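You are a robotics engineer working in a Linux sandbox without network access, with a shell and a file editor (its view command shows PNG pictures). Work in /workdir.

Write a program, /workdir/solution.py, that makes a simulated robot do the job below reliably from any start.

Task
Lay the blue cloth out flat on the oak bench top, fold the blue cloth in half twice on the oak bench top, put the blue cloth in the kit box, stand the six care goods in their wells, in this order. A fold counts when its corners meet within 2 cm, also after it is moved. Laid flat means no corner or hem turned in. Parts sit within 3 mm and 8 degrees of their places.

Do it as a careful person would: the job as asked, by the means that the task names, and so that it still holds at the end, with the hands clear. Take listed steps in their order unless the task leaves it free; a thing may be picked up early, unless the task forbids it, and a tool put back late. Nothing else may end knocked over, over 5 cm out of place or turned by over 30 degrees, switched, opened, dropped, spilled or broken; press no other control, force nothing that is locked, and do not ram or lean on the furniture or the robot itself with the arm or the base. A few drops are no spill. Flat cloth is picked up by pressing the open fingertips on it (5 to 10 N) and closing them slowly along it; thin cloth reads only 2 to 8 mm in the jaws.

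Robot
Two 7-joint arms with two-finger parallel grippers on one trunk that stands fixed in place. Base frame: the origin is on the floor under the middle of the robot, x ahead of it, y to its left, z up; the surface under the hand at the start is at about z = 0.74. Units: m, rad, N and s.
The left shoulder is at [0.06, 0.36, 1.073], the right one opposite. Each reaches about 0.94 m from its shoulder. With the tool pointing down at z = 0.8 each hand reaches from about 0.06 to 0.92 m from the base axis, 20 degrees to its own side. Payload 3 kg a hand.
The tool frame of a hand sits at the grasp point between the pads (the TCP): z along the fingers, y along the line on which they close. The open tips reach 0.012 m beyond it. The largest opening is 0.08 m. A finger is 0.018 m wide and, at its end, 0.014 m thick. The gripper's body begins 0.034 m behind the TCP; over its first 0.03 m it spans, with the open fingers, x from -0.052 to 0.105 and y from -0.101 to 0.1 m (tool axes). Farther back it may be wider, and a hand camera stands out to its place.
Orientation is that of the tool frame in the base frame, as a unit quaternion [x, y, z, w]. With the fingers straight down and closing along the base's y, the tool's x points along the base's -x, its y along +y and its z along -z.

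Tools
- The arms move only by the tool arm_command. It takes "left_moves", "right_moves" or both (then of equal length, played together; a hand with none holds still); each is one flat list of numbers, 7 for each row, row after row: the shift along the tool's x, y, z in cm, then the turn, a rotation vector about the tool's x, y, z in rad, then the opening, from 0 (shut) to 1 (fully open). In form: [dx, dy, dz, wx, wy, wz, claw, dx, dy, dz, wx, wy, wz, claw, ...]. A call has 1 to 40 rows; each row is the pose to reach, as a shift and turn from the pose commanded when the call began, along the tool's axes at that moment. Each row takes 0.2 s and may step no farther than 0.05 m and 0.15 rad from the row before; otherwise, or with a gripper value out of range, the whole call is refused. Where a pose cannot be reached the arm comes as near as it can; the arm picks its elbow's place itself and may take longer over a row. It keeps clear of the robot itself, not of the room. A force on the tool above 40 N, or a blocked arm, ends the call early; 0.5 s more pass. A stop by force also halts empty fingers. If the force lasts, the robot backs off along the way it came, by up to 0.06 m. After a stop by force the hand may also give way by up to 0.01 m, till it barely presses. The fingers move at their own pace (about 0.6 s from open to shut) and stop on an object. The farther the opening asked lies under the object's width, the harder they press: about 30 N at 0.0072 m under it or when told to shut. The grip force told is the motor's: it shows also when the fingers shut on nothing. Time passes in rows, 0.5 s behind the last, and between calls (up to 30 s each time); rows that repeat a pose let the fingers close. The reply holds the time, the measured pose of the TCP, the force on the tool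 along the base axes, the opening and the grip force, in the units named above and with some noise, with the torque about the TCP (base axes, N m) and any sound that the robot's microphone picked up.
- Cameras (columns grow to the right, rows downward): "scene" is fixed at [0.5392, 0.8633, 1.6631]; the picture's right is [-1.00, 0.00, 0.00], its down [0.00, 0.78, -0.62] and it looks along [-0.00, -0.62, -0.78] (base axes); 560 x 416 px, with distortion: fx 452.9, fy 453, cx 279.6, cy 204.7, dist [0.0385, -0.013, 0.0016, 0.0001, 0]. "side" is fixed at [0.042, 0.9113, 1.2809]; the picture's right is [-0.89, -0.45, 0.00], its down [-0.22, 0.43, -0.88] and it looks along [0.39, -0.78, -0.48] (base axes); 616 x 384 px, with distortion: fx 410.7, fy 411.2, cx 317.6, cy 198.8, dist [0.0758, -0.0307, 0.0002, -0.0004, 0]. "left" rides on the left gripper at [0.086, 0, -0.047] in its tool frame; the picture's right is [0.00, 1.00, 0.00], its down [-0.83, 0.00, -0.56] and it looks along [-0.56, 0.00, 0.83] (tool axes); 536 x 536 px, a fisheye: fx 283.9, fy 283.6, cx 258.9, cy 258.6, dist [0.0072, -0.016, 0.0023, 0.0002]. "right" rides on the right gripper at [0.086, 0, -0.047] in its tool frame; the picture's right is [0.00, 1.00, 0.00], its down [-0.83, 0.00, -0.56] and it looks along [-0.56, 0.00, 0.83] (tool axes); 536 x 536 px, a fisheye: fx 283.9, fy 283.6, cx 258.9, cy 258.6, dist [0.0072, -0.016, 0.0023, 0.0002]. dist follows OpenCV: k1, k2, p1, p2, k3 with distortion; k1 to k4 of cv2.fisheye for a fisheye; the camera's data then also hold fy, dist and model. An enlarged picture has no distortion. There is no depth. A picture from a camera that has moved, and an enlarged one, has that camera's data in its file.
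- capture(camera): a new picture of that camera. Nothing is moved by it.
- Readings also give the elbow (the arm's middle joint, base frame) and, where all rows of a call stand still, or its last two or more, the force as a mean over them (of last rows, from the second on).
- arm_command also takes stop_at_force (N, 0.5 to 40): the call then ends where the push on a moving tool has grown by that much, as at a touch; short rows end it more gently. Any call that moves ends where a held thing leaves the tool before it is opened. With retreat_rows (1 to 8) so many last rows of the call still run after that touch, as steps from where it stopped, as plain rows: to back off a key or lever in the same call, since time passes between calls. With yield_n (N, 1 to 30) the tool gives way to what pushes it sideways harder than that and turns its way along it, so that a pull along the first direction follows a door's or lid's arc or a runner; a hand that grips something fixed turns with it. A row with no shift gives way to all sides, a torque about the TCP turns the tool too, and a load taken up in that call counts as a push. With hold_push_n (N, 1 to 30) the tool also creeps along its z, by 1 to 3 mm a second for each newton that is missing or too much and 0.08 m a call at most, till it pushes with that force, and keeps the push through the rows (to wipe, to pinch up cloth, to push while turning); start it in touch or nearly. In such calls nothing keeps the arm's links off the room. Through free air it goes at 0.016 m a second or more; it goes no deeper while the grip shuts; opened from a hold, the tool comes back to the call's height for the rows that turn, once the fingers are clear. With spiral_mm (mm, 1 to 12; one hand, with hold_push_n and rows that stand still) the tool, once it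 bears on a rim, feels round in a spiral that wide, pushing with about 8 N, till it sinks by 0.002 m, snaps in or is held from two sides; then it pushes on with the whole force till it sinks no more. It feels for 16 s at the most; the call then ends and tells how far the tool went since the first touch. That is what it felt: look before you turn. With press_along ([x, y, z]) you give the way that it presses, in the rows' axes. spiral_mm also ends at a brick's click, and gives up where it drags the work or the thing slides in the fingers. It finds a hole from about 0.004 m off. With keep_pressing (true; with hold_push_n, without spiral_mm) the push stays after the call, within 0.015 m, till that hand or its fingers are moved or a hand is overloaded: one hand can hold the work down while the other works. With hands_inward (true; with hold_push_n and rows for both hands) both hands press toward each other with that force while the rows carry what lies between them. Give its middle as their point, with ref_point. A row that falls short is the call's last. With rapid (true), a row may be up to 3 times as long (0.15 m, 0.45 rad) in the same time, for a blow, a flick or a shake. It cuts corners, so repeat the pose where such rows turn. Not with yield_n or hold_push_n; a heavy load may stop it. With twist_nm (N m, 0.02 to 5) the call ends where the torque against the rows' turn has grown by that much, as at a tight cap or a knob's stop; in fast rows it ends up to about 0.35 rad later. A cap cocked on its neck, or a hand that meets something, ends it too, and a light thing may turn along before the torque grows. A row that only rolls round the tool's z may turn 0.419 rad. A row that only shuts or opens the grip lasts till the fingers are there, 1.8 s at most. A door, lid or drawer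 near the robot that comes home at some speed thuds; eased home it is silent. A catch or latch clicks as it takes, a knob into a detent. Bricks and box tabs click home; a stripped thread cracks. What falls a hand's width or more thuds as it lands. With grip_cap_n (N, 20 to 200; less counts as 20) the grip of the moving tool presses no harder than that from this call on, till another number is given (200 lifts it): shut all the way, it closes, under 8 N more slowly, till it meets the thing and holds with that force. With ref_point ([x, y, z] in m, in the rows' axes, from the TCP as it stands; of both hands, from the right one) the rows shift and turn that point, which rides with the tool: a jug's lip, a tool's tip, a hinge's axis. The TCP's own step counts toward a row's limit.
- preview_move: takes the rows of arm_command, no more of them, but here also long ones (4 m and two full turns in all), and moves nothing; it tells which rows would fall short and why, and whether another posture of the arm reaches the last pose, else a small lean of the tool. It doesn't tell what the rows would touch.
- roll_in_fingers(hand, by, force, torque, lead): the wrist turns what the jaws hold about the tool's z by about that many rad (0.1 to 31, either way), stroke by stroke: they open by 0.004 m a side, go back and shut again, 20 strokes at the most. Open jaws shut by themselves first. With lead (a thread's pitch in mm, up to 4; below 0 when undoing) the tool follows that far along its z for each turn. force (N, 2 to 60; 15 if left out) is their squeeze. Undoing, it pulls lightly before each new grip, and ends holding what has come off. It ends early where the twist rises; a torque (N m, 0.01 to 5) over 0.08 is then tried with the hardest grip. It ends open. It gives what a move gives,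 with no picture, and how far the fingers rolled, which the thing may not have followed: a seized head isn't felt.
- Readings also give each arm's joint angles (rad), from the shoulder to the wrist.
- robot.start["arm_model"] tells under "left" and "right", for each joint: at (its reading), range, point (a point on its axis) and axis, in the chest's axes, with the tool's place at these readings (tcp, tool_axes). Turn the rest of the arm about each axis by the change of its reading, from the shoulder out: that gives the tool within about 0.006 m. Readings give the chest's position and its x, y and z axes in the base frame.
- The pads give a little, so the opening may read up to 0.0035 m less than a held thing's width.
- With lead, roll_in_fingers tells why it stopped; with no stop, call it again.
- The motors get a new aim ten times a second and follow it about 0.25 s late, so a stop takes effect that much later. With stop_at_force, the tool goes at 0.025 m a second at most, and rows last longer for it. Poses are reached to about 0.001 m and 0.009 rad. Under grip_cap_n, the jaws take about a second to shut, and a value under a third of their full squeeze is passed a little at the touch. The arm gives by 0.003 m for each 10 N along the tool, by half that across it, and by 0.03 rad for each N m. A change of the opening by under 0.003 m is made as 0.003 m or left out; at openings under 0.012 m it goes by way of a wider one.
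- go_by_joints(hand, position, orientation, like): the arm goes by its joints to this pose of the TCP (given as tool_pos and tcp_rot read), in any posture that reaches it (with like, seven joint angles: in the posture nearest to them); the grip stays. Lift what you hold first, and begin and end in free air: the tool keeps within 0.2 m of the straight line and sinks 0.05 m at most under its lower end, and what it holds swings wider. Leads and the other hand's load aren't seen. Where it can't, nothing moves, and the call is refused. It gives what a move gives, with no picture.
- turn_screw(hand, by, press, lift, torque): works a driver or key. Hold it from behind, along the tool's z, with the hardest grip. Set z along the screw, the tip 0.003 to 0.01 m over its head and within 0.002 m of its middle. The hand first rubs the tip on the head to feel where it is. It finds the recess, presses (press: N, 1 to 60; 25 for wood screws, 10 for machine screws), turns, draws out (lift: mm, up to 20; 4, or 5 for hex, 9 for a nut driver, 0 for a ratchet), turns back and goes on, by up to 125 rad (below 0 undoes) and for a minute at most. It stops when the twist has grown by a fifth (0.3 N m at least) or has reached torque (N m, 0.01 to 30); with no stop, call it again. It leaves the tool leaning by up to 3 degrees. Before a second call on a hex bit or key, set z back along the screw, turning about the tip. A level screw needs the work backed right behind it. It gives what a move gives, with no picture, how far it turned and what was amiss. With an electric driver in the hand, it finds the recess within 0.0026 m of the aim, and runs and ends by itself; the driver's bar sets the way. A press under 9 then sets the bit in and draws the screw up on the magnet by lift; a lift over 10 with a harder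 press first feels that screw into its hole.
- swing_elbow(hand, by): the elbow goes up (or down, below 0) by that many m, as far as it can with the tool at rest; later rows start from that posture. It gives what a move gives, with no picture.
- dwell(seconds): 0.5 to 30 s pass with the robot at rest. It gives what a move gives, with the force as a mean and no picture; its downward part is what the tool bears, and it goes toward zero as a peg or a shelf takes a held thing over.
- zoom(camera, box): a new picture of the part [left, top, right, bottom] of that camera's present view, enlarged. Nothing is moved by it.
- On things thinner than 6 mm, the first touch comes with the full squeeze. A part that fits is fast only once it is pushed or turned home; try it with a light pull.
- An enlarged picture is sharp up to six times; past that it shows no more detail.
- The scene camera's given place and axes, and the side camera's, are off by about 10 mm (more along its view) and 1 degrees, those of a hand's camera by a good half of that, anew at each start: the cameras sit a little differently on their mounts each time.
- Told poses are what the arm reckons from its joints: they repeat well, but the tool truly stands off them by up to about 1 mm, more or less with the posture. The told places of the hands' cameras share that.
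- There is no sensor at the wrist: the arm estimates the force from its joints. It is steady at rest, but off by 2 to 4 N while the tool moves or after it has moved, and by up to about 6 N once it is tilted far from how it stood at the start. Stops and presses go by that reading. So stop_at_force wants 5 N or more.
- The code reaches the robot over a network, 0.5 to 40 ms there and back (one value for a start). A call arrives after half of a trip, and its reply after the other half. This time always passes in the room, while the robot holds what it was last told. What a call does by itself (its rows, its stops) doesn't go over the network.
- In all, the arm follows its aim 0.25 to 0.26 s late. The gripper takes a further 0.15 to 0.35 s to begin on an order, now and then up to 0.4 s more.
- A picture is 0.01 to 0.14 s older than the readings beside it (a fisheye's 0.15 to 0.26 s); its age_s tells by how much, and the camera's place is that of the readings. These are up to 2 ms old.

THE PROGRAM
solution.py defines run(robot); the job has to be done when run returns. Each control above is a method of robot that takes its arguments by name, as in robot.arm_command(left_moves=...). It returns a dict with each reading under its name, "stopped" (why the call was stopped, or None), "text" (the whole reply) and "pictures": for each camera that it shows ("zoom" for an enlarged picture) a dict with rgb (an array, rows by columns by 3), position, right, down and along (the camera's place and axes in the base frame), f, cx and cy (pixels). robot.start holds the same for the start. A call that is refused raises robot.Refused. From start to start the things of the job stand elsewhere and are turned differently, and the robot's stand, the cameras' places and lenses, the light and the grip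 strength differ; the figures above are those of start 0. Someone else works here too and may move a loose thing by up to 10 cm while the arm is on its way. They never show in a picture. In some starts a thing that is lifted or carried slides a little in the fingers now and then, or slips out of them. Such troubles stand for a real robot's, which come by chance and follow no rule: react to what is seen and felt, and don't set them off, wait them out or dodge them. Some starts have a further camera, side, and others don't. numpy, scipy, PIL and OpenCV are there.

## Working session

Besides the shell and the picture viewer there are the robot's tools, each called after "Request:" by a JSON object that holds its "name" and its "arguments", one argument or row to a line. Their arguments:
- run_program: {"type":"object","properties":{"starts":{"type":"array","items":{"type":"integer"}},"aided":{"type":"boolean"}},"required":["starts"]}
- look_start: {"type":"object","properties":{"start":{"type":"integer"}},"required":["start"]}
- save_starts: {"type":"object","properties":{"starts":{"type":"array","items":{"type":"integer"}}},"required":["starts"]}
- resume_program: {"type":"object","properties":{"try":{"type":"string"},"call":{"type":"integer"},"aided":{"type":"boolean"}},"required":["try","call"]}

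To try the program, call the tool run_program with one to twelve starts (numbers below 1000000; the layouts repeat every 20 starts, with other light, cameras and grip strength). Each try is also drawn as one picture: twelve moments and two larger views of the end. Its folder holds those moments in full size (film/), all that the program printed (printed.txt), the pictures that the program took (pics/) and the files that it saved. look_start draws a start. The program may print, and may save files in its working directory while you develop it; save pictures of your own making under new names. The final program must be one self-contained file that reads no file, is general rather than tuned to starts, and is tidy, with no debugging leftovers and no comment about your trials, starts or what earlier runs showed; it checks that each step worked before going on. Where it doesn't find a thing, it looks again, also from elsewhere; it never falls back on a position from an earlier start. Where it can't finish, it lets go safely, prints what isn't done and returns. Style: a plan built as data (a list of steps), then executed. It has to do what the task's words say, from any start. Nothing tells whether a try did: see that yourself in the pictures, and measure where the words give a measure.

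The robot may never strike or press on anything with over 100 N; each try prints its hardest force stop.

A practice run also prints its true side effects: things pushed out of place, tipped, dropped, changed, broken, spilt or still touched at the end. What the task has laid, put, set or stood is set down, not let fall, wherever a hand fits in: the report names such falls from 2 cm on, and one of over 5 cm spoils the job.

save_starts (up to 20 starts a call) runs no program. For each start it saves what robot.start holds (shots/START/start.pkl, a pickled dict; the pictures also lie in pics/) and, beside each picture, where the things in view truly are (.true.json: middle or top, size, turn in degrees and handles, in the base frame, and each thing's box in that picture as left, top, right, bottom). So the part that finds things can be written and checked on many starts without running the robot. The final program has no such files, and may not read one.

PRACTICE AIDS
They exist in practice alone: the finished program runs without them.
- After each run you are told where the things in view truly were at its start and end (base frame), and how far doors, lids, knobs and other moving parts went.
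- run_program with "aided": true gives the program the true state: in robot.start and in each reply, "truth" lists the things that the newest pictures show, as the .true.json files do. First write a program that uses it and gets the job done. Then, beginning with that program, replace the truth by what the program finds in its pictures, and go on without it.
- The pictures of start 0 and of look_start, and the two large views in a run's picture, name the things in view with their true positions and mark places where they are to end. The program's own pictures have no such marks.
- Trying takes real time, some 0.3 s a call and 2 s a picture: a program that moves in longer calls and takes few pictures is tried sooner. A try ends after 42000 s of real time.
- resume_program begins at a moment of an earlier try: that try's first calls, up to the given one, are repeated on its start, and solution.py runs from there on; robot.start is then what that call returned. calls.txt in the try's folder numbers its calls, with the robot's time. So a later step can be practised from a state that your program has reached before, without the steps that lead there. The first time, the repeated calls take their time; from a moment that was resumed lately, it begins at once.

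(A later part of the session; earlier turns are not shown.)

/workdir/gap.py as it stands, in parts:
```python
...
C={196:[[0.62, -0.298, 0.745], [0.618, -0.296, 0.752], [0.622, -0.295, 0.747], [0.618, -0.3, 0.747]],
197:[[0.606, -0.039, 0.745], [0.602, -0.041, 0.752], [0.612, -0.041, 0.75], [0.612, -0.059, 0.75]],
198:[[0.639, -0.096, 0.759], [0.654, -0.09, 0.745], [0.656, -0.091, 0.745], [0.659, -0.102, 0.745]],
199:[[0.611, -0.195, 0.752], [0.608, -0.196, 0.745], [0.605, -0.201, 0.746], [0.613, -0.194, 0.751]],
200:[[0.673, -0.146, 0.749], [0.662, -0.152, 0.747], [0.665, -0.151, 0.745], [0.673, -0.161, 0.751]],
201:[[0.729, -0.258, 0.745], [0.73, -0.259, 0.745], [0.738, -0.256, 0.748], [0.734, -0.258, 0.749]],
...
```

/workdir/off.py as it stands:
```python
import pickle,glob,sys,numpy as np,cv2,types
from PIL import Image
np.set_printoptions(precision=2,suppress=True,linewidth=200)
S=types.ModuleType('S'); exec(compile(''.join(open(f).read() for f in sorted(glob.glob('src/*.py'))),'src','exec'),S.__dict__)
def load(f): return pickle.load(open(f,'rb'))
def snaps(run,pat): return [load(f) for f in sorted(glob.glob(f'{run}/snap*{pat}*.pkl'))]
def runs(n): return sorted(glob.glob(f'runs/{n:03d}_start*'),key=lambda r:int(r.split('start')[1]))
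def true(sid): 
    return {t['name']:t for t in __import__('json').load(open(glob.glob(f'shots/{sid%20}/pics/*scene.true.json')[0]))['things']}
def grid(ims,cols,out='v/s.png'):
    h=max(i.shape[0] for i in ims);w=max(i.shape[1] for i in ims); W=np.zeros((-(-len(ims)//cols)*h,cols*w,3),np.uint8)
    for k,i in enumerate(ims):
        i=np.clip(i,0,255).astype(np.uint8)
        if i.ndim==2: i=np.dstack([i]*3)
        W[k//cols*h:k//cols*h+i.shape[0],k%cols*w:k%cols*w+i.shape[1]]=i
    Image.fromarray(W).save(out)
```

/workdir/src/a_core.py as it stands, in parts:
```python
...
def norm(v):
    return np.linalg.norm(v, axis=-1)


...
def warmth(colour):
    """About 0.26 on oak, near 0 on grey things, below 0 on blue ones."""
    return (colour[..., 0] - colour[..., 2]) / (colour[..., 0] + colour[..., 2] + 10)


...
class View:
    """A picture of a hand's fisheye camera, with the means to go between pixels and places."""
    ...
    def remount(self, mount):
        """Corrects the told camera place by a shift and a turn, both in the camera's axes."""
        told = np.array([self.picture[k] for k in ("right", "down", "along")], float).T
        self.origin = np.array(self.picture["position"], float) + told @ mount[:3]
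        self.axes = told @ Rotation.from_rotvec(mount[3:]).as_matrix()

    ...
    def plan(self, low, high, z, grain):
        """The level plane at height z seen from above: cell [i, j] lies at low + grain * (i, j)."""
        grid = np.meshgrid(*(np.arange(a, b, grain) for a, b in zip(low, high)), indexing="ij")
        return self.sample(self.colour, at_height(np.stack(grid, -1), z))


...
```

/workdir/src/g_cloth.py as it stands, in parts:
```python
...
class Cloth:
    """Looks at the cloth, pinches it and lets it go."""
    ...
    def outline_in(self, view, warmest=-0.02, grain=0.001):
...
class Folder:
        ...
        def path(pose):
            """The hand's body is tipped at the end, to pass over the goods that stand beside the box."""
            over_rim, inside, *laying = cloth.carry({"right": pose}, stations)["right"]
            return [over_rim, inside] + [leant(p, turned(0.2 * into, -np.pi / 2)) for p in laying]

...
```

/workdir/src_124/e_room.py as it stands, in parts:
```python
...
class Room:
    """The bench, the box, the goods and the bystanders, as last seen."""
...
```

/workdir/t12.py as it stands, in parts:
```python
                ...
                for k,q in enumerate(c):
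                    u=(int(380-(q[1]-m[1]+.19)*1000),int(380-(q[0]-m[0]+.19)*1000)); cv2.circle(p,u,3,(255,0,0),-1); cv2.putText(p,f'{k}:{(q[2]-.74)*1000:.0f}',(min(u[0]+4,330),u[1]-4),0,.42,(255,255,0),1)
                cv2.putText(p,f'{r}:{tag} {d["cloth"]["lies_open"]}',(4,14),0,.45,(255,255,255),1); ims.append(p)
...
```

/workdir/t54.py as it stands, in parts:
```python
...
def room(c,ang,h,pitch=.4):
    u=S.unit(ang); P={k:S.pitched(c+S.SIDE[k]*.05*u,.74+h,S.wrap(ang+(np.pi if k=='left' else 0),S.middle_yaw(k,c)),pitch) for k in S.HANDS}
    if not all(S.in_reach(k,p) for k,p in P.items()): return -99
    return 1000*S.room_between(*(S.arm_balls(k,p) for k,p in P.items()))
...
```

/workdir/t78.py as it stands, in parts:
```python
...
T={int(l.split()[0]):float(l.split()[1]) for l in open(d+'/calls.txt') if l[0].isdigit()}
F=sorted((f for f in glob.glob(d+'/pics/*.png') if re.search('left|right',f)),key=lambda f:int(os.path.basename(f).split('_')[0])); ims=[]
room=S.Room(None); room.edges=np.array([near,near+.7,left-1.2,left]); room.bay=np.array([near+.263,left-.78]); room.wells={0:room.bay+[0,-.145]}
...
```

```bash
cd /workdir; cat > t79.py <<'E'
from off import *
import json,re,os
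exec(open('gap.py').read().split('for k,c')[0])
ims=[]
for k,c in C.items():
    d=glob.glob(f'runs/12[4-9]_start{k}')[0]
    F=sorted((f for f in glob.glob(d+'/pics/*.png') if re.search('left|right',f)),key=lambda f:int(os.path.basename(f).split('_')[0]))
    f=F[-1]; p=json.load(open(f[:-3]+'json')); p['rgb']=np.array(Image.open(f).convert('RGB')); v=S.View(p)
    c=np.array(c); m=c[:,:2].mean(0)+[.06,-.06]; h=.12; N=440; g=2*h/N
    im=v.plan(m-h,m+h,.746,g)[:N,:N]; b=S.warmth(im)<-.2; med=np.median(im[b],0); im=np.clip((im-med)*2.5+[90,130,190],0,255).astype(np.uint8)
    im=np.ascontiguousarray(im[::-1,::-1])
    for q in c:
        ij=N-(q[:2]-m+h)/g; cv2.circle(im,(int(ij[1]),int(ij[0])),2,(255,0,0),-1); cv2.putText(im,f'{(q[2]-.74)*1000:.0f}',(int(ij[1])+3,int(ij[0])),0,.35,(255,255,255),1)
    cv2.putText(im,f'{k} {os.path.basename(f)}',(2,14),0,.5,(255,255,255),1); ims.append(im)
grid(ims,4)
E
python3 t79.py
```

```text
(no output)
```

View /workdir/v/s.png

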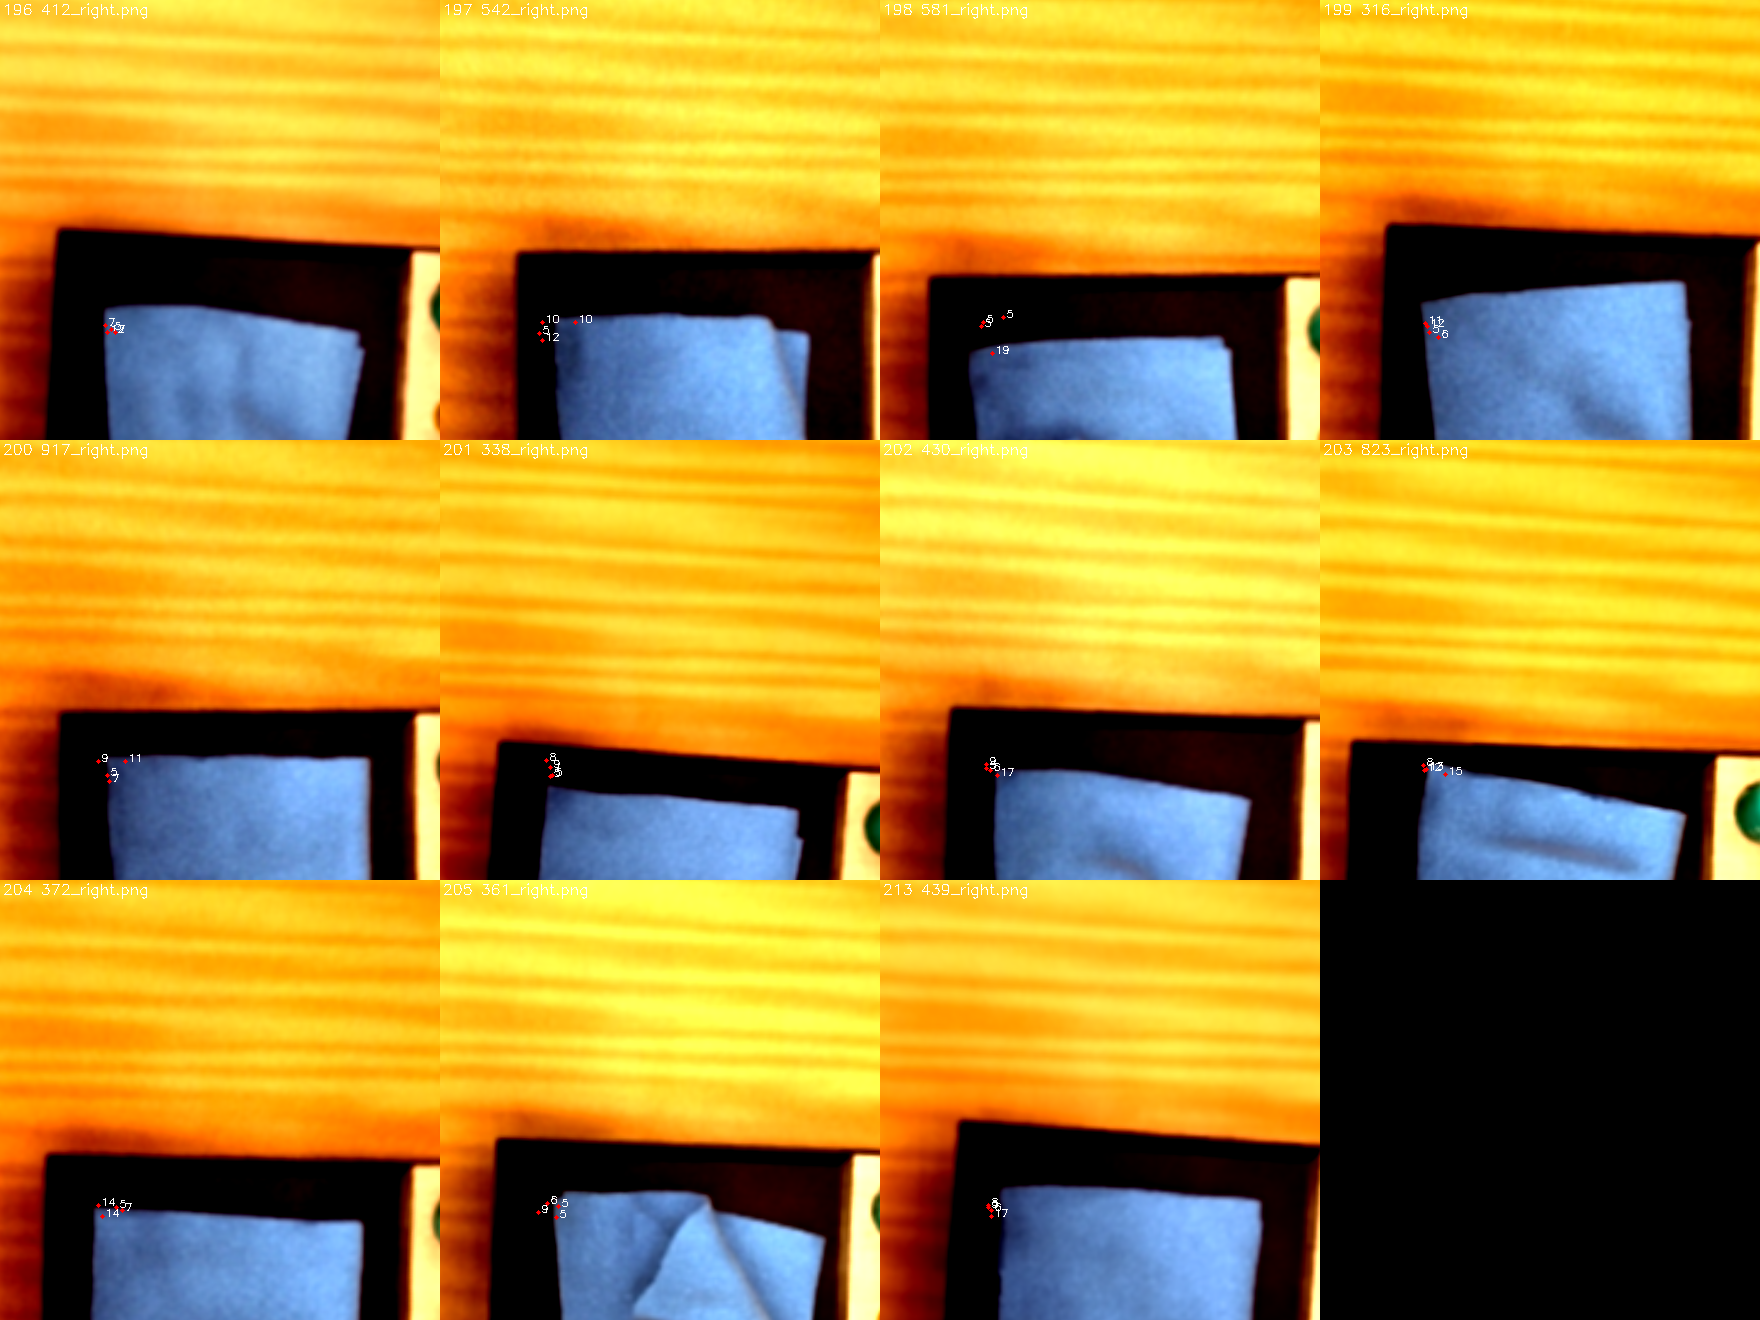

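```bash
cd /workdir; cat > t80.py <<'E'
from off import *
import json,re,os
# t80.py cols px run/start.. : the last plan views in which the cloth is a pack
cols,N=int(sys.argv[1]),int(sys.argv[2]); ims=[]
for a in sys.argv[3:]:
    d='runs/'+a.replace('/','_start'); row=[]
    F=sorted((f for f in glob.glob(d+'/pics/*.png') if re.search('left|right',f)),key=lambda f:int(os.path.basename(f).split('_')[0]))
    for f in F:
        p=json.load(open(f[:-3]+'json')); p['rgb']=np.array(Image.open(f).convert('RGB'))
        if 'dist' not in p or p['position'][2]<1.08: continue
        v=S.View(p); room=S.Room(None); o=v.origin[:2]; room.edges=np.array([o[0]-.25,o[0]+.25,o[1]-.25,o[1]+.25]); room.bay=np.array([5.,5]); room.wells={0:np.array([5.,4])}
        s=S.Cloth(None,room).outline_in(v)
        if not s or not .2<s.share<.33 or S.norm(s.sides[1])>.18 or S.norm(s.middle-o)>.12: continue
        m=s.centre; h=.115; g=2*h/N
        im=v.plan(m-h,m+h,.746,g)[:N,:N]; b=S.warmth(im)<-.2; med=np.median(im[b],0); im=np.clip((im-med)*2.5+[90,130,190],0,255).astype(np.uint8)
        im=np.ascontiguousarray(im[::-1,::-1]); cv2.putText(im,f'{a} {os.path.basename(f)[:-4]}',(2,14),0,.45,(255,255,255),1); row.append(im)
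    ims+=(row[-cols:]+[np.zeros((N,N,3),np.uint8)]*cols)[:cols]
grid(ims,cols)
E
python3 t80.py 6 300 124/205 124/197 124/198 124/196 124/201
```

```text
(no output)
```

View /workdir/v/s.png

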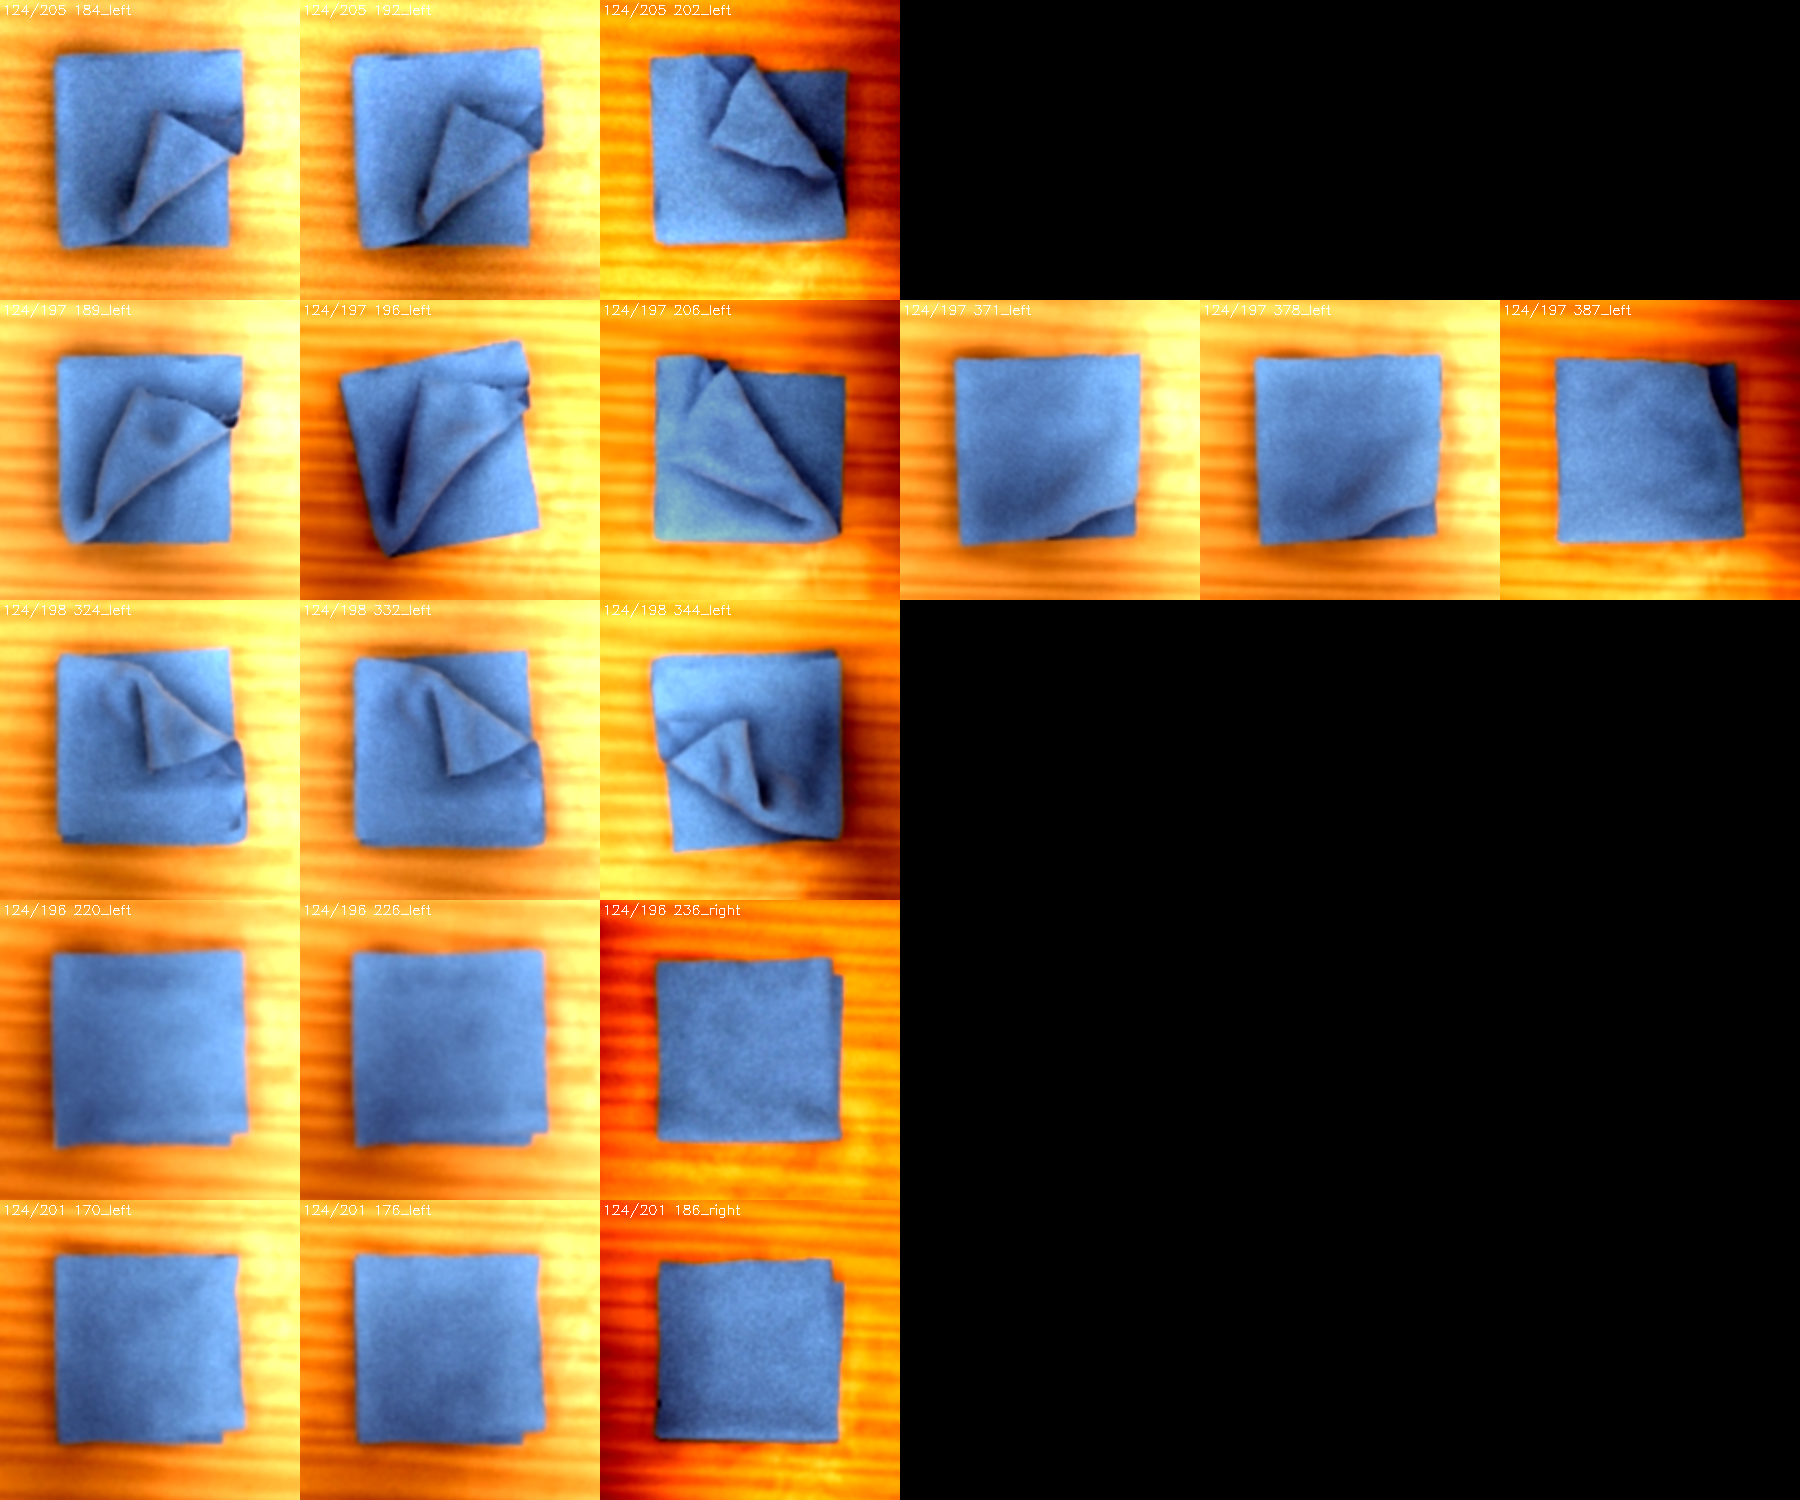

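```bash
cd /workdir; cat > t81.py <<'E'
from off import *
import json,re,os
# t81.py cols px runs.. : the first plan view of each pack
cols,N=int(sys.argv[1]),int(sys.argv[2]); ims=[]; keep=[]
for d in sum((runs(int(r)) for r in sys.argv[3:]),[]):
    F=sorted((f for f in glob.glob(d+'/pics/*.png') if re.search('left|right',f)),key=lambda f:int(os.path.basename(f).split('_')[0])); last=-99
    for f in F:
        p=json.load(open(f[:-3]+'json')); n=int(os.path.basename(f).split('_')[0])
        if 'dist' not in p or p['position'][2]<1.08: continue
        p['rgb']=np.array(Image.open(f).convert('RGB'))
        v=S.View(p); room=S.Room(None); o=v.origin[:2]; room.edges=np.array([o[0]-.25,o[0]+.25,o[1]-.25,o[1]+.25]); room.bay=np.array([5.,5]); room.wells={0:np.array([5.,4])}
        s=S.Cloth(None,room).outline_in(v)
        if not s or not .22<s.share<.33 or S.norm(s.sides[1])>.18 or S.norm(s.middle-o)>.12 or s.area<.86*S.norm(s.sides[0])*S.norm(s.sides[1]): continue
        first=n-last>45; last=n; keep.append((f,first))
        if not first: continue
        m=s.centre; h=.095; g=2*h/N
        im=v.plan(m-h,m+h,.746,g)[:N,:N]; b=S.warmth(im)<-.2; med=np.median(im[b],0); im=np.clip((im-med)*2.5+[90,130,190],0,255).astype(np.uint8)
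        im=np.ascontiguousarray(im[::-1,::-1]); cv2.putText(im,f'{d[5:8]}/{d[14:]} {n}',(2,12),0,.45,(0,0,0),1); cv2.putText(im,f'{m[0]:.2f} {m[1]:.2f}',(2,N-4),0,.45,(0,0,0),1); ims.append(im)
grid(ims,cols); pickle.dump(keep,open('v/packs.pkl','wb'))
E
time python3 t81.py 10 190 110 117 120 123 124
```

```text
real	3m8.359s
user	2m38.274s
sys	0m26.997s
```

View /workdir/v/s.png

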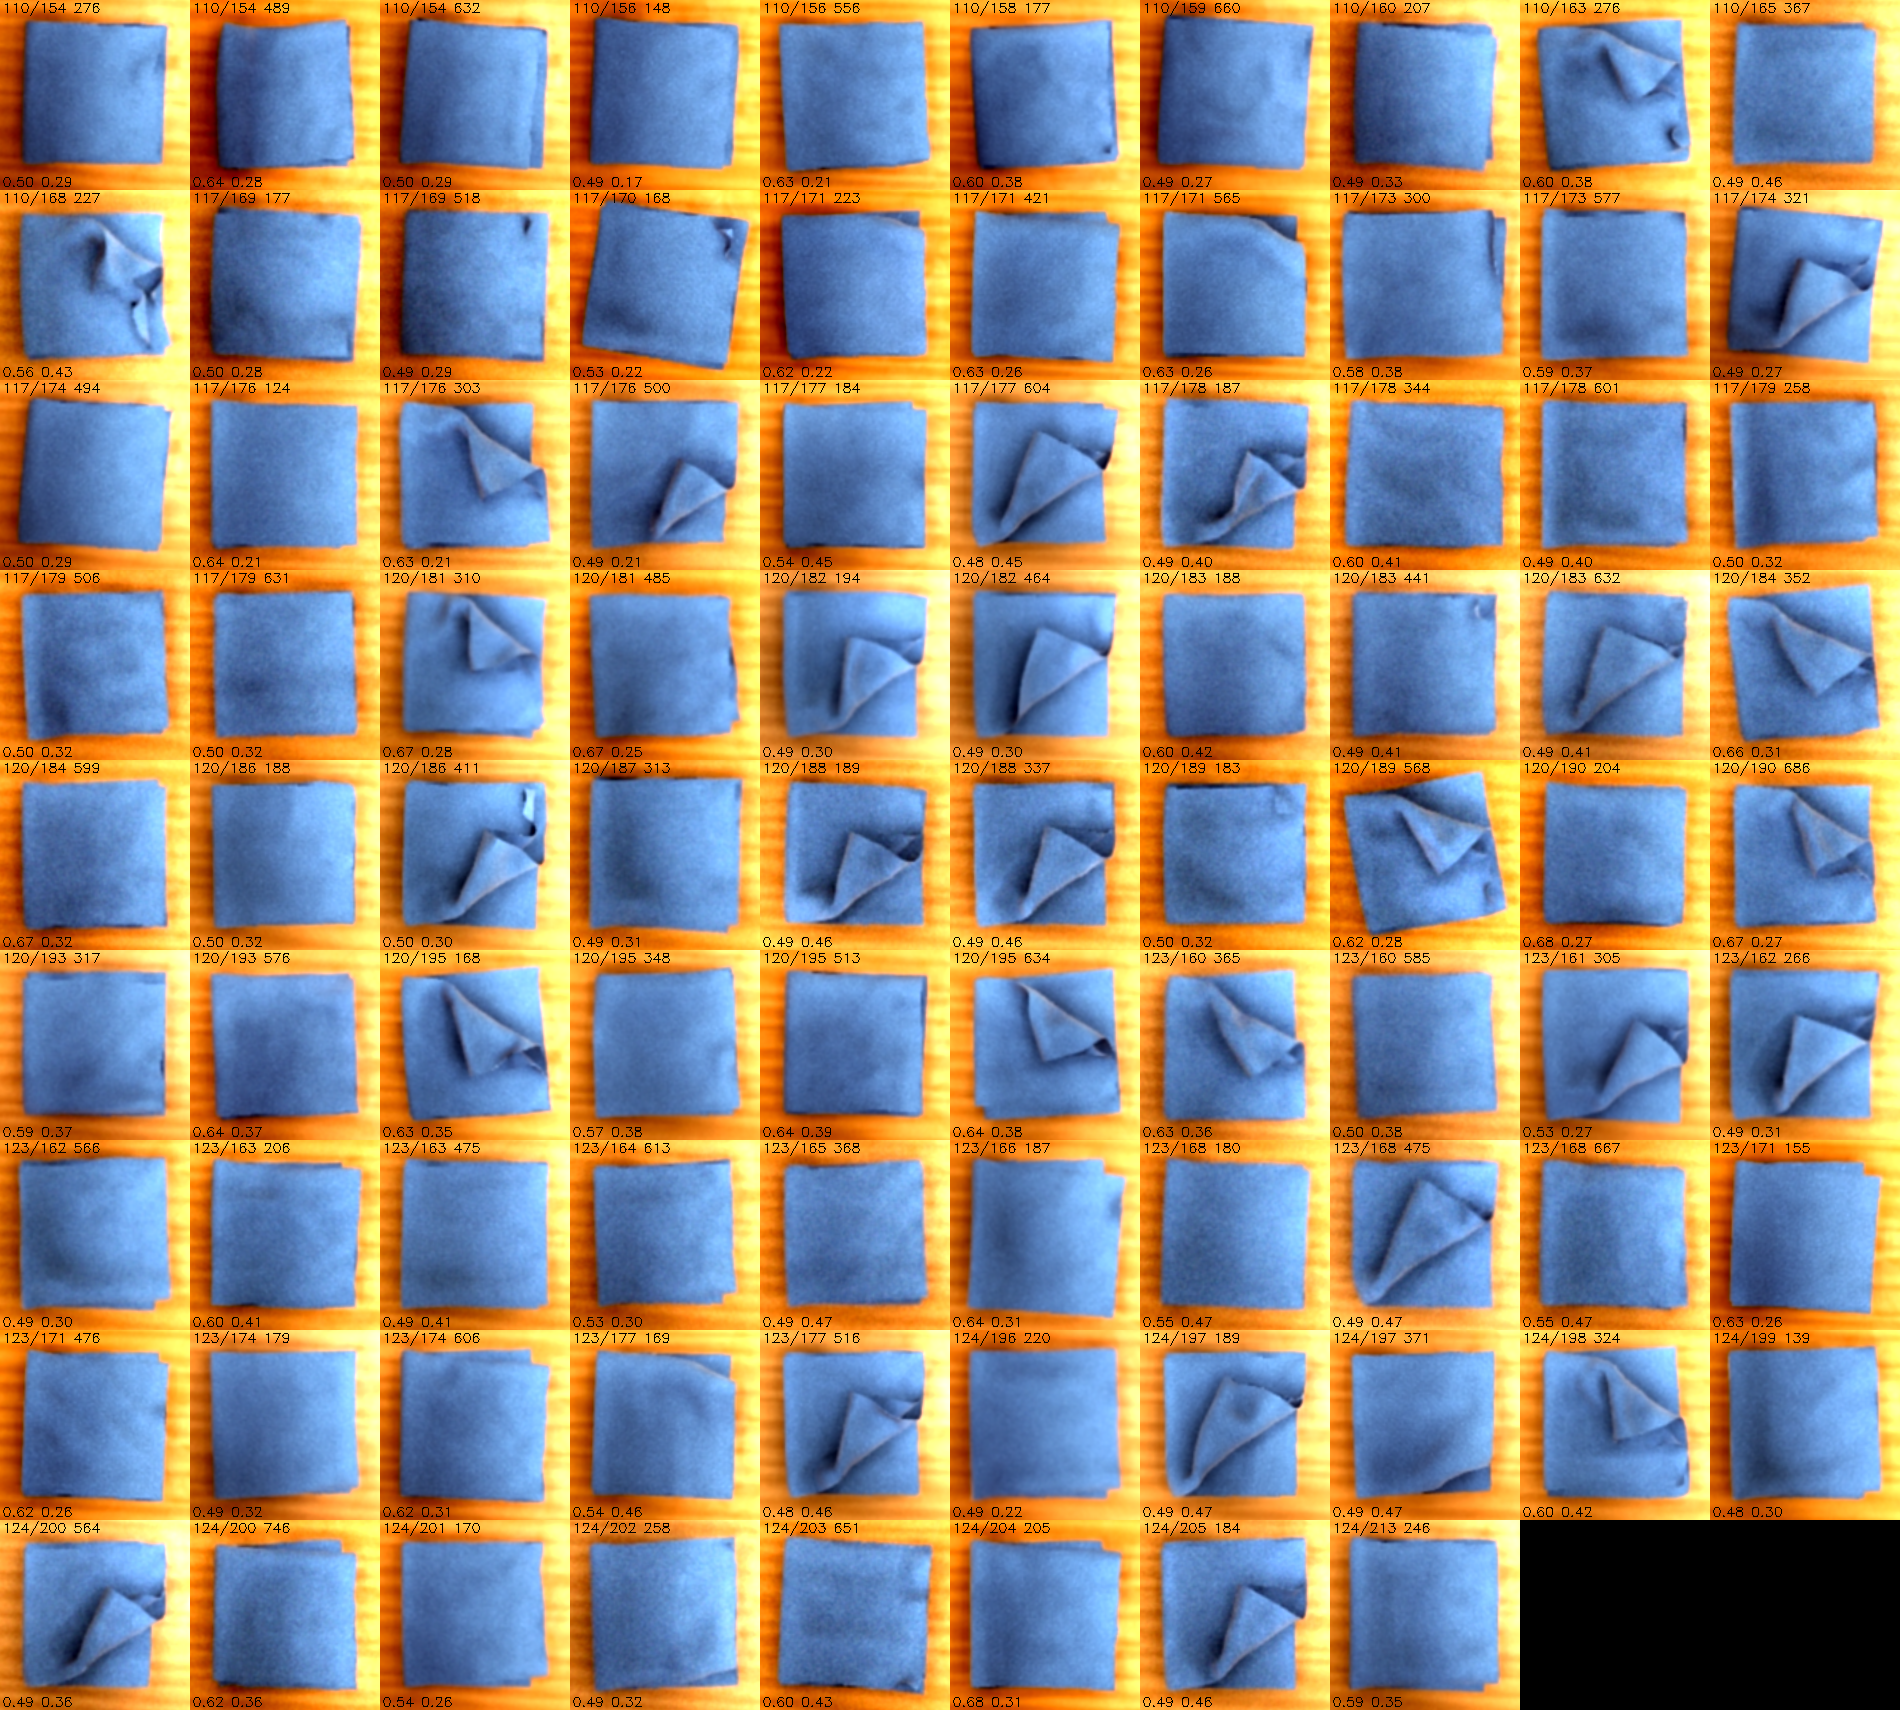

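```bash
cd /workdir; cat build.sh; ls dev; for f in dev/*.py; do echo "#### $f"; cat $f | cut -c1-260; done | head -220; cat queue.txt | head -20; nproc
```

```text
#!/bin/sh
cd /workdir; F=""; for n in "$@"; do F="$F dev/$n.py"; done; cat src/[a-y]*.py dev/hooks.py $F > solution.py; python3 lint.py
cyc.py
e1.py
e10.py
e11.py
e12.py
e2.py
e3.py
e4.py
e5.py
e6.py
e7.py
e8.py
e9.py
fold.py
full.py
g_cloth_008.txt
goods_test.py
hooks.py
k.py
lib.py
look.py
res.py
w.py
x.py
x_all.py
x_carry.py
x_faces.py
x_gather.py
x_steps.py
x_stow.py
x_turn.py
y.py
z.py
#### dev/cyc.py
def corners(): return np.array(_TR['blue cloth']['own_corners'])
def I(v): return np.int32(np.round(np.array(v)*1000)).tolist()
TRIALS=[dict(rows=4),dict(rows=13),dict(rows=4,force=30),dict(rows=7,off=-.035),dict(rows=7,force=10),dict(rows=7,off=.035)]
FINALS=[dict(rows=13),dict(rows=7,off=.035),dict(rows=4),dict(rows=7,off=-.03)]
_E=[0]
def fold_second(self):
    C,a,L=self.cloth,self.arms,'left'; e=_E[0]+V['k']; _E[0]+=1
    centre,lines=C.shape.middle_lines(); ridge=wrap(heading(min(lines,key=norm)),0,np.pi); u,t=unit(ridge),unit(ridge+np.pi/2)
    c0=corners(); o=np.argsort(c0[:,:2]@t); (Lb,Ub),(Lt,Ut)=[sorted(x,key=lambda i:c0[i,2]) for x in(o[:2],o[2:])]; o=[Ub,Lb,Lt,Ut]; sg=np.array([-1,-1,1,1])
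    log('G start idx',*o,'len',I(sg*((c0[o,:2]-centre)@t)),'lat',I((c0[o,:2]-centre)@u),'z',I(c0[o,2]-.74),'top',_TR['blue cloth']['top_z'])
    def stage(tag):
        TAG[0]='g-'+tag; a.look(L); d=corners()[o]-c0[o]
        log('G',tag,'in',I(-sg*(d[:,:2]@t)),'lat',I(d[:,:2]@u),'z',I(corners()[o,2]-.74),'top',_TR['blue cloth']['top_z'],'gap',a.gap(L),'tq',a.readings['left_ft_torque'],'F',a.force(L))
    def push(g,first):
        poses=C.pinch_one(L,centre+g.get('off',0)*u,ridge,FULL_GAP); p=poses[L]; F=g.get('force',20); log('G variant',g,np.array(p))
        if first: C.come_down(poses); stage('a')
        else: a.go({L:[shifted(a.pose(L),(0,0),.02),shifted(p,(0,0),.02),p]},step=.012)
        a.move({L:[p]},rest=5,hold_push_n=F)
        a.move({L:[p._replace(z=a.pose(L).z,gap=x) for x in np.linspace(p.gap,.028,g['rows'])]},lead=2,rest=4,hold_push_n=F); stage('b'); return poses,p,F
    def close(poses): C.lift(poses,.016,step=.006,rest=1); stage('up'); a.set_gap(poses,0.); stage('c')
    def undo(poses,p,F):
        a.move({L:[p._replace(z=a.pose(L).z,gap=x) for x in np.linspace(a.pose(L).gap,p.gap,4)]},lead=2,rest=4,hold_push_n=F); C.lift(poses,.008,step=.001); stage('undone')
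    for n in range(2):
        poses,p,F=push(TRIALS[(2*e+n)%6],n==0)
        if n and V['k']%3==0:
            close(poses); a.set_gap(poses,.026); a.go({L:[p._replace(gap=.026)]},step=.006); a.move({L:[p._replace(gap=.026)]},rest=5,hold_push_n=F)
        undo(poses,p,F)
    g=FINALS[e%4]; poses,p,F=push(g,False); close(poses); C.check_hold(poses)
    way=TO_THE_RIGHT; end=np.array([self.room.bay[0]+g.get('off',0),max(self.room.bay[1]+BAY_SIDE/2+.08,0.)]); start=end-way*.29; turn=-ridge
    def rel(tag,hung):
        c=corners()[o]; d=c-c[1]; log('G',tag,'len',I(-d[:,2] if hung else d[:,1]),'lat',I(d[:,0]),'y',I(c[:,1]-a.pose(L).y),'z',I(c[:,2]-.74),'GAP',int(1000*norm(c[:,None]-c).max()))
    a.go(C.carry(poses,[(xy_of(p),.17,0),(start,.17,turn)]),step=.025,rest=2); TAG[0]='g-hang'; a.look(L); rel('hang',True)
    a.go(C.carry(poses,[(start,.16,turn),(end-.13*way,.105,turn),(end-.015*way,.03,turn),(end,.021,turn)]),step=.025)
    a.set_gap(poses,.02); C.rise(poses); TAG[0]='see-f2'; s=C.see(end-.06*way); _K[0]-=1; rel('laid',False); report('f2',s)
    tip=max(s.frame,key=lambda xy:xy.sum())
    with suppress(Trouble):
        TAG[0]='g-top'; a.look_from(L,{'right':C.aside('right'),L:view_pose(L,tip,0.,.14,.3)})
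        TAG[0]='g-side'; yaw=wrap(-2.36,middle_yaw(L,tip)); a.look_from(L,{L:pitched(tip-.01*unit(yaw),.785,yaw,.1)})
    raise Trouble('again')
Folder.fold_second=fold_second
def run(robot):
    V.update(variant()); a=Arms(robot); plan=make_plan(a); plan=traced(plan[:10]); plan=[s._replace(tries=30) if i>6 else s for i,s in enumerate(plan)]
    try: log('UNDONE',execute(plan))
    except Late: log('LATE')
    a.travel({h:parked(h) for h in HANDS}); a.call('capture',camera='scene'); report('end')
#### dev/e1.py
def run(robot):
    g=Rig(robot); print(type(robot.start.get('truth')), str(robot.start.get('truth'))[:300])
    c=g.cloth(); cc=np.array(c['centre'])
    r=g.move(left=([cc[0]+.03,cc[1],.97],down(0,-.45),1))
    print(r['text']); print(list(r), list(r['pictures']))
    g.snap('left','over')
    k=np.array(c['own_corners'][2])
    g.move(left=[([k[0]+.012,k[1]-.008,.85],down(0),.45),([k[0]+.012,k[1]-.008,.765],down(0),.45)])
    g.snap('left','near')
    r=g.move(left=([k[0]+.012,k[1]-.008,.745],down(0),.45),stop_at_force=5,step=.004)
    print(r['text'])
    r=g.move(left=[(None,None,.45)]*2+[(None,None,v) for v in np.linspace(.4,0,8)],hold=3,hold_push_n=7)
    print(r['text'])
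    g.snap('left','pinched')
    p=g.pos('left')
    g.move(left=(p+[0,0,.05],),step=.02)
    g.snap('left','lift')
    g.move(left=([.6,.25,1.22],),right=([.55,-.1,1.0],down(np.pi/2,.7)))
    g.snap('right','hang'); g.snap('side','hang'); g.snap('scene','hang')
#### dev/e10.py
def run(robot):
    V=variant(); a,room,C=rebuild(robot,'011_start2'); work=room.work; hd=np.radians(30)
    TAG[0]='pre'; s=C.see(); report('f1',s); centre,across=strip_line(s,unit(hd)); TAG[0]='f2'
    fold_g(C,centre+V.get('off',0)*across/norm(across),across,-np.pi/2,np.array([room.bay[0],work[1]-.06]),**V.get('f',{}))
    log('CALL',_N[0]); TAG[0]='see_f2'; s=C.see(); report('f2',s)
    if s.area>.31*CLOTH_SIDE**2: return
    TAG[0]='box'; drag2(C,s,**V.get("d",{})); TAG[0]='see_box'; a.travel({'right':view_pose(room.bay,0,.3,.4)}); a.look('right'); report('box')
#### dev/e11.py
def run(robot):
    V=variant(); a,room,C=rebuild(robot,'011_start2'); R='right'; hd=np.radians(30)
    TAG[0]='pre'; s=C.see(); centre,across=strip_line(s,unit(hd)); TAG[0]='p'
    def hems(tag):
        a.look(R); c=np.array(_TR['blue cloth']['own_corners']); u=turned(c[:,:2]-centre,-heading(across))*1000
        log(tag,'gap',a.gap(R),'inner',np.round(u[[0,1],1]),'delta',np.round(np.abs(u[[0,1],1])-np.abs(u[[3,2],1])-[.4,6.3]),'lat',np.round(u[[0,1,3,2],0]),'z',np.int32((c[[0,1,3,2],2]-a.pose(R).z)*1000),'F',a.force(R)[2])
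    pose=C.pinch_poses(R,centre+V['off']*across/norm(across),heading(across),V.get('g0',.072))[0][1]
    if unit(pose.yaw)@across>0: pose=pose._replace(yaw=wrap(pose.yaw+np.pi,middle_yaw(R,centre)))
    C.come_down({R:pose}); a.move({R:[pose]},rest=5,hold_push_n=9)
    for g1 in V['gaps']:
        p=pose._replace(z=a.pose(R).z); g0=a.asked_gap[R]
        a.move({R:[p._replace(gap=g0+(g1-g0)*k) for k in np.linspace(0,1,4)]},lead=2,rest=5,hold_push_n=9); hems(g1)
    if V.get('up'):
        a.move({R:[shifted(a.pose(R),(0,0),V['up'])]},step=.006,rest=1); hems('up'); a.set_gap([R],0.); hems('shut')
    for z in(.80,.84,.905):
        a.move({R:[a.pose(R)._replace(z=z)]},step=.02,rest=2); hems(z)
#### dev/e12.py
def run(robot):
    V=variant(); a,room,C=rebuild(robot,V['base'])
    TAG[0]='see'; s=C.see(); report('pre',s)
    c=np.array(_TR['blue cloth']['own_corners']); mid=c[:,:2].mean(0); k=3
    frame=s.centre+np.array([i*s.sides[0]+j*s.sides[1] for i in(-.5,.5) for j in(-.5,.5)]); tip=frame[np.argmin(norm(frame-c[k,:2]))]
    out=unit(heading(tip-s.centre)); h='right' if tip[1]<room.work[1] else 'left'
    def show(tag):
        TAG[0]='see_'+tag; a.go({h:[shifted(a.pose(h),(0,0),.03)]})
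        a.go({h:[within_reach(h,view_pose(tip-out*.02,a.pose(h).yaw,.13,.3))]},rest=1); a.look(h)
        q=np.array(_TR['blue cloth']['own_corners'])[k]; log(tag,'tip out/side/z',np.round(1000*np.r_[turned(q[:2]-tip,-heading(out)),q[2]-BENCH_Z]),_TR['blue cloth']['lies_open'])
    for op in V['ops']:
        if op[0]=='iron':
            _,inset,g,F=op; pose=C.pinch_poses(h,tip-out*inset,heading(out)+np.pi/2,0.)[0][1]; C.come_down({h:pose})
            a.move({h:[shifted(pose,out*g/2*t)._replace(gap=g*t) for t in np.linspace(0,1,9)]},lead=3,rest=3,hold_push_n=F); show('iron')
        if op[0]=='drag':
            _,inset,d,F=op; pose=C.pinch_poses(h,tip-out*inset,heading(out),0.)[0][1]; C.come_down({h:pose})
            a.move({h:[shifted(pose,-out*d*t) for t in np.linspace(0,1,9)]},lead=4,rest=1,hold_push_n=F); show('drag')
        if op[0]=='stamp':
            _,i0,i1,F=op; pose=C.pinch_poses(h,tip-out*i0,heading(out)+np.pi/2,0.)[0][1]; C.come_down({h:pose})
            end=shifted(pose,out*(i0-i1),-.002); a.go({h:[shifted(pose,(0,0),-.002),end]},step=.008)
            a.move({h:[end]},rest=5,hold_push_n=F); show('stamp')
        if op[0]=='lay':
            _,kw=op; vs=sorted(s.corners,key=lambda v:v.xy[0]); vs=sorted(vs[:2] if kw.pop('near',1) else vs[2:],key=lambda v:-v.xy[1])
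            lay2(C,s,C.pinch_pair([C.spot_at(v) for v in vs],(0,-.4,.4))[1],**kw)
            TAG[0]='see'; s=C.see(); report('lay',s)
            c=np.array(_TR['blue cloth']['own_corners']); log('z',c[:,2])
            frame=s.centre+np.array([i*s.sides[0]+j*s.sides[1] for i in(-.5,.5) for j in(-.5,.5)]); tip=frame[np.argmin(norm(frame-c[k,:2]))]
            out=unit(heading(tip-s.centre)); h='right' if tip[1]<room.work[1] else 'left'
    TAG[0]='see'; s=C.see(); report('post',s)
def lay2(self,shape,poses,shake=0,flip=0):
        arms, work = self.arms, self.room.work
        across = xy_of(poses["left"]) - xy_of(poses["right"])
        turn = wrap(np.pi / 2 - heading(across))
        forward = np.sign(cross(across, shape.middle - xy_of(poses["right"])))*(-1 if flip else 1)
        give = {h: PINCH_GAP / 2 * abs(cross(unit(p.yaw), across)) / norm(across) for h, p in poses.items()}
        self.pinch(poses, {h: -SIDE[h] * give[h] * across / norm(across) * (norm(across) > 0.2) for h in HANDS})
        left, right = (xy_of(arms.pose(h)) for h in HANDS)
        middle, width = (left + right) / 2, norm(left - right)
        end = work + [forward * (CLOTH_SIDE / 2 - 0.03), 0]
        start, top = end - [forward * 0.33, -0.02], BENCH_Z + 0.31
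        arms.go(self.carry(poses, [(middle + (start - middle) * k ** 2, 0.84 + (top - 0.84) * k ** 0.5, turn * k, width) for k in np.linspace(0.1, 1, 5)]))
        arms.move(self.carry(poses, [(start, top, turn, 0.35)]), step=0.005, stop_at_force=6)
        width = norm(xy_of(arms.pose("left")) - xy_of(arms.pose("right")))
        TAG[0]='hang'; arms.look('right')
        if shake:
            arms.move(self.carry(poses,[(start+[forward*shake*k,0],top+.02,turn,width-.01) for k in (0,1,0,1,0,1,0,1,0)]),step=.149,rest=6,rapid=True); arms.look('right')
        arms.go(self.carry(poses, [(start + (end - start) * k, BENCH_Z + z, turn, width)
                                   for k, z in ((0,.29),(0.35, 0.235), (0.92, 0.035), (1, 0.03 if flip else .018))]), step=0.035)
        if flip:
            arms.set_gap(HANDS,.04); arms.go({h:[shifted(arms.pose(h),(forward*.03,0),.08)] for h in HANDS})
        else: self.press_and_slide({h: np.array([forward * 0.015, SIDE[h] * give[h]]) for h in HANDS}, PINCH_GAP)

#### dev/e2.py
def side_rot(az,dip=0.):
    """fingers point horizontally toward azimuth az, dipped by dip; camera on top"""
    return down(az,np.pi/2-dip)
def run(robot):
    g=Rig(robot)
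    c=g.cloth(); cc=np.array(c['centre'])
    k=np.array(c['own_corners'][0]); k=k+(cc-k)*.3
    yaw=np.arctan2(*(cc-k)[1::-1])
    g.move(left=[([k[0],k[1],.85],down(yaw),1),([k[0],k[1],.758],down(yaw),1)])
    g.move(left=(None,None,0))
    g.snap('left','pinched')
    p=g.pos('left')
    g.move(left=[(p+[0,0,.1],),([.58,.15,1.33],down(0))],right=([.58,-.15,.98],side_rot(np.pi/2,.3)),hold=3)
    g.snap('right','hang'); g.snap('side','hang'); g.snap('scene','hang'); g.snap('left','hang')
    g.take(robot.dwell(seconds=1.),'L:dwell');g.snap('right','hang')
    g.take(robot.dwell(seconds=1.),'L:dwell');g.snap('right','hang')
#### dev/e3.py
def table_variant(g,B):
    near=B[0]-.29; y=B[1]+.34
    def lay(L,yaw):
        p=g.pos('left')
        g.move(left=[(p+[0,0,.15],),([near+.36,y,.76+L],down(yaw))])
        g.move(left=[([near+.33,y,.70+L],),([near+.1,y,.84],),([near+.02,y,.775],)],step=.035)
        g.move(left=(None,None,.8))
        g.move(left=[([near+.02,y,.87],),([near+.2,y,1.05],down(0,-.55),1)])
        g.snap('left','top')
    lay(.30,0)
    for i in range(3):
        c=g.cloth(); K=np.array(c['own_corners']); j=np.argmax(K[:,0]); k=K[j]
        b=np.array(c['centre'])[:2]-k[:2]; b/=np.linalg.norm(b)
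        yaw=wrap(np.arctan2(b[1],b[0]),-.3,np.pi)
        pinch(g,'left',k[:2]+.028*b,yaw,.028)
        g.snap('left','pinch')
        lay(.40,[0,np.pi/2,-np.pi/2][i]*.9)
def air_variant(g,B,v):
    H=np.array([.53,.12,1.40])
    p=g.pos('left')
    g.move(left=[(p+[0,0,.1],),(H,down(-.9,.6))],right=([.50,-.15,1.0],down(1.2,1.6)),hold=2)
    def catch(h,k,az,pitch,depth):
        R=down(az,pitch); z=R.apply([0,0,1]); t=k+[0,0,depth]
        g.move(**{h:[(t-z*.08,R,1),(t,R,1)]})
        g.snap(h,'around')
        g.move(**{h:(None,None,0)})
        g.snap(h,'caught')
    def swap(h,o,s):
        a,b=g.pos(h),g.pos(o); L=np.linalg.norm(a-b); m=np.array([H[0],H[1],1.25])
        d=np.array([0,s,0])*L*.42
        g.move(**{h:(m+d,down(-s*1.2,.9)),o:(m-d,down(s*1.2,.9))})
        g.snap('side','both')
    g.snap('right','hang'); K=np.array(g.cloth()['own_corners'])
    catch('right',K[np.argmin(K[:,2])],1.2,1.9,.02)
    swap('right','left',-1)
    g.move(left=(None,None,1))
    g.move(left=[(g.pos('left')+[0,.1,.05],),([.5,.38,1.05],down(-1.2,1.4))],right=[(None,),(H-[0,.07,0],down(.9,.6))],hold=2)
    for a in(-1.2,-.6,0,.6):
        g.move(right=(None,down(.9,.6)*Rot.from_rotvec([0,0,a])),hold=1)
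        g.snap('left','cornerhang')
    g.move(right=(None,down(.9,.6)),hold=3)
    g.snap('left','cornerhang'); K=np.array(g.cloth()['own_corners']); o=np.argsort(K[:,2])
    if v==1:
        catch('left',K[o[0]],-1.2,1.8,.02)
        W=.37
    else:
        j=max(o[1:3],key=lambda j:K[j,1])
        catch('left',K[j]+[0,-.008,0],-1.4,1.6,.015)
        W=.26
    near=B[0]-.29; y=B[1]+.33
    def both(x,z,p=.7): return dict(left=([x,y+W/2,z],down(-1.3,p)),right=([x,y-W/2,z],down(1.3,p)))
    g.move(**both(near+.25,1.12),hold=2)
    g.snap('side','spread'); g.snap('scene','spread')
    w=[both(near+.33,1.05 if v==2 else .97),both(near+.05,.80,.5),both(near+.02,.775,.4)]
    g.move(left=[x['left'] for x in w],right=[x['right'] for x in w],step=.035)
    g.snap('side','laid')
    g.move(left=(None,None,.6),right=(None,None,.6))
    g.move(left=[(g.pos('left')+[0,.02,.1],),([near+.2,y,1.05],down(0,-.55),1)],right=[(g.pos('right')+[0,-.02,.1],),([.5,-.2,1.05],down(0))])
2
```

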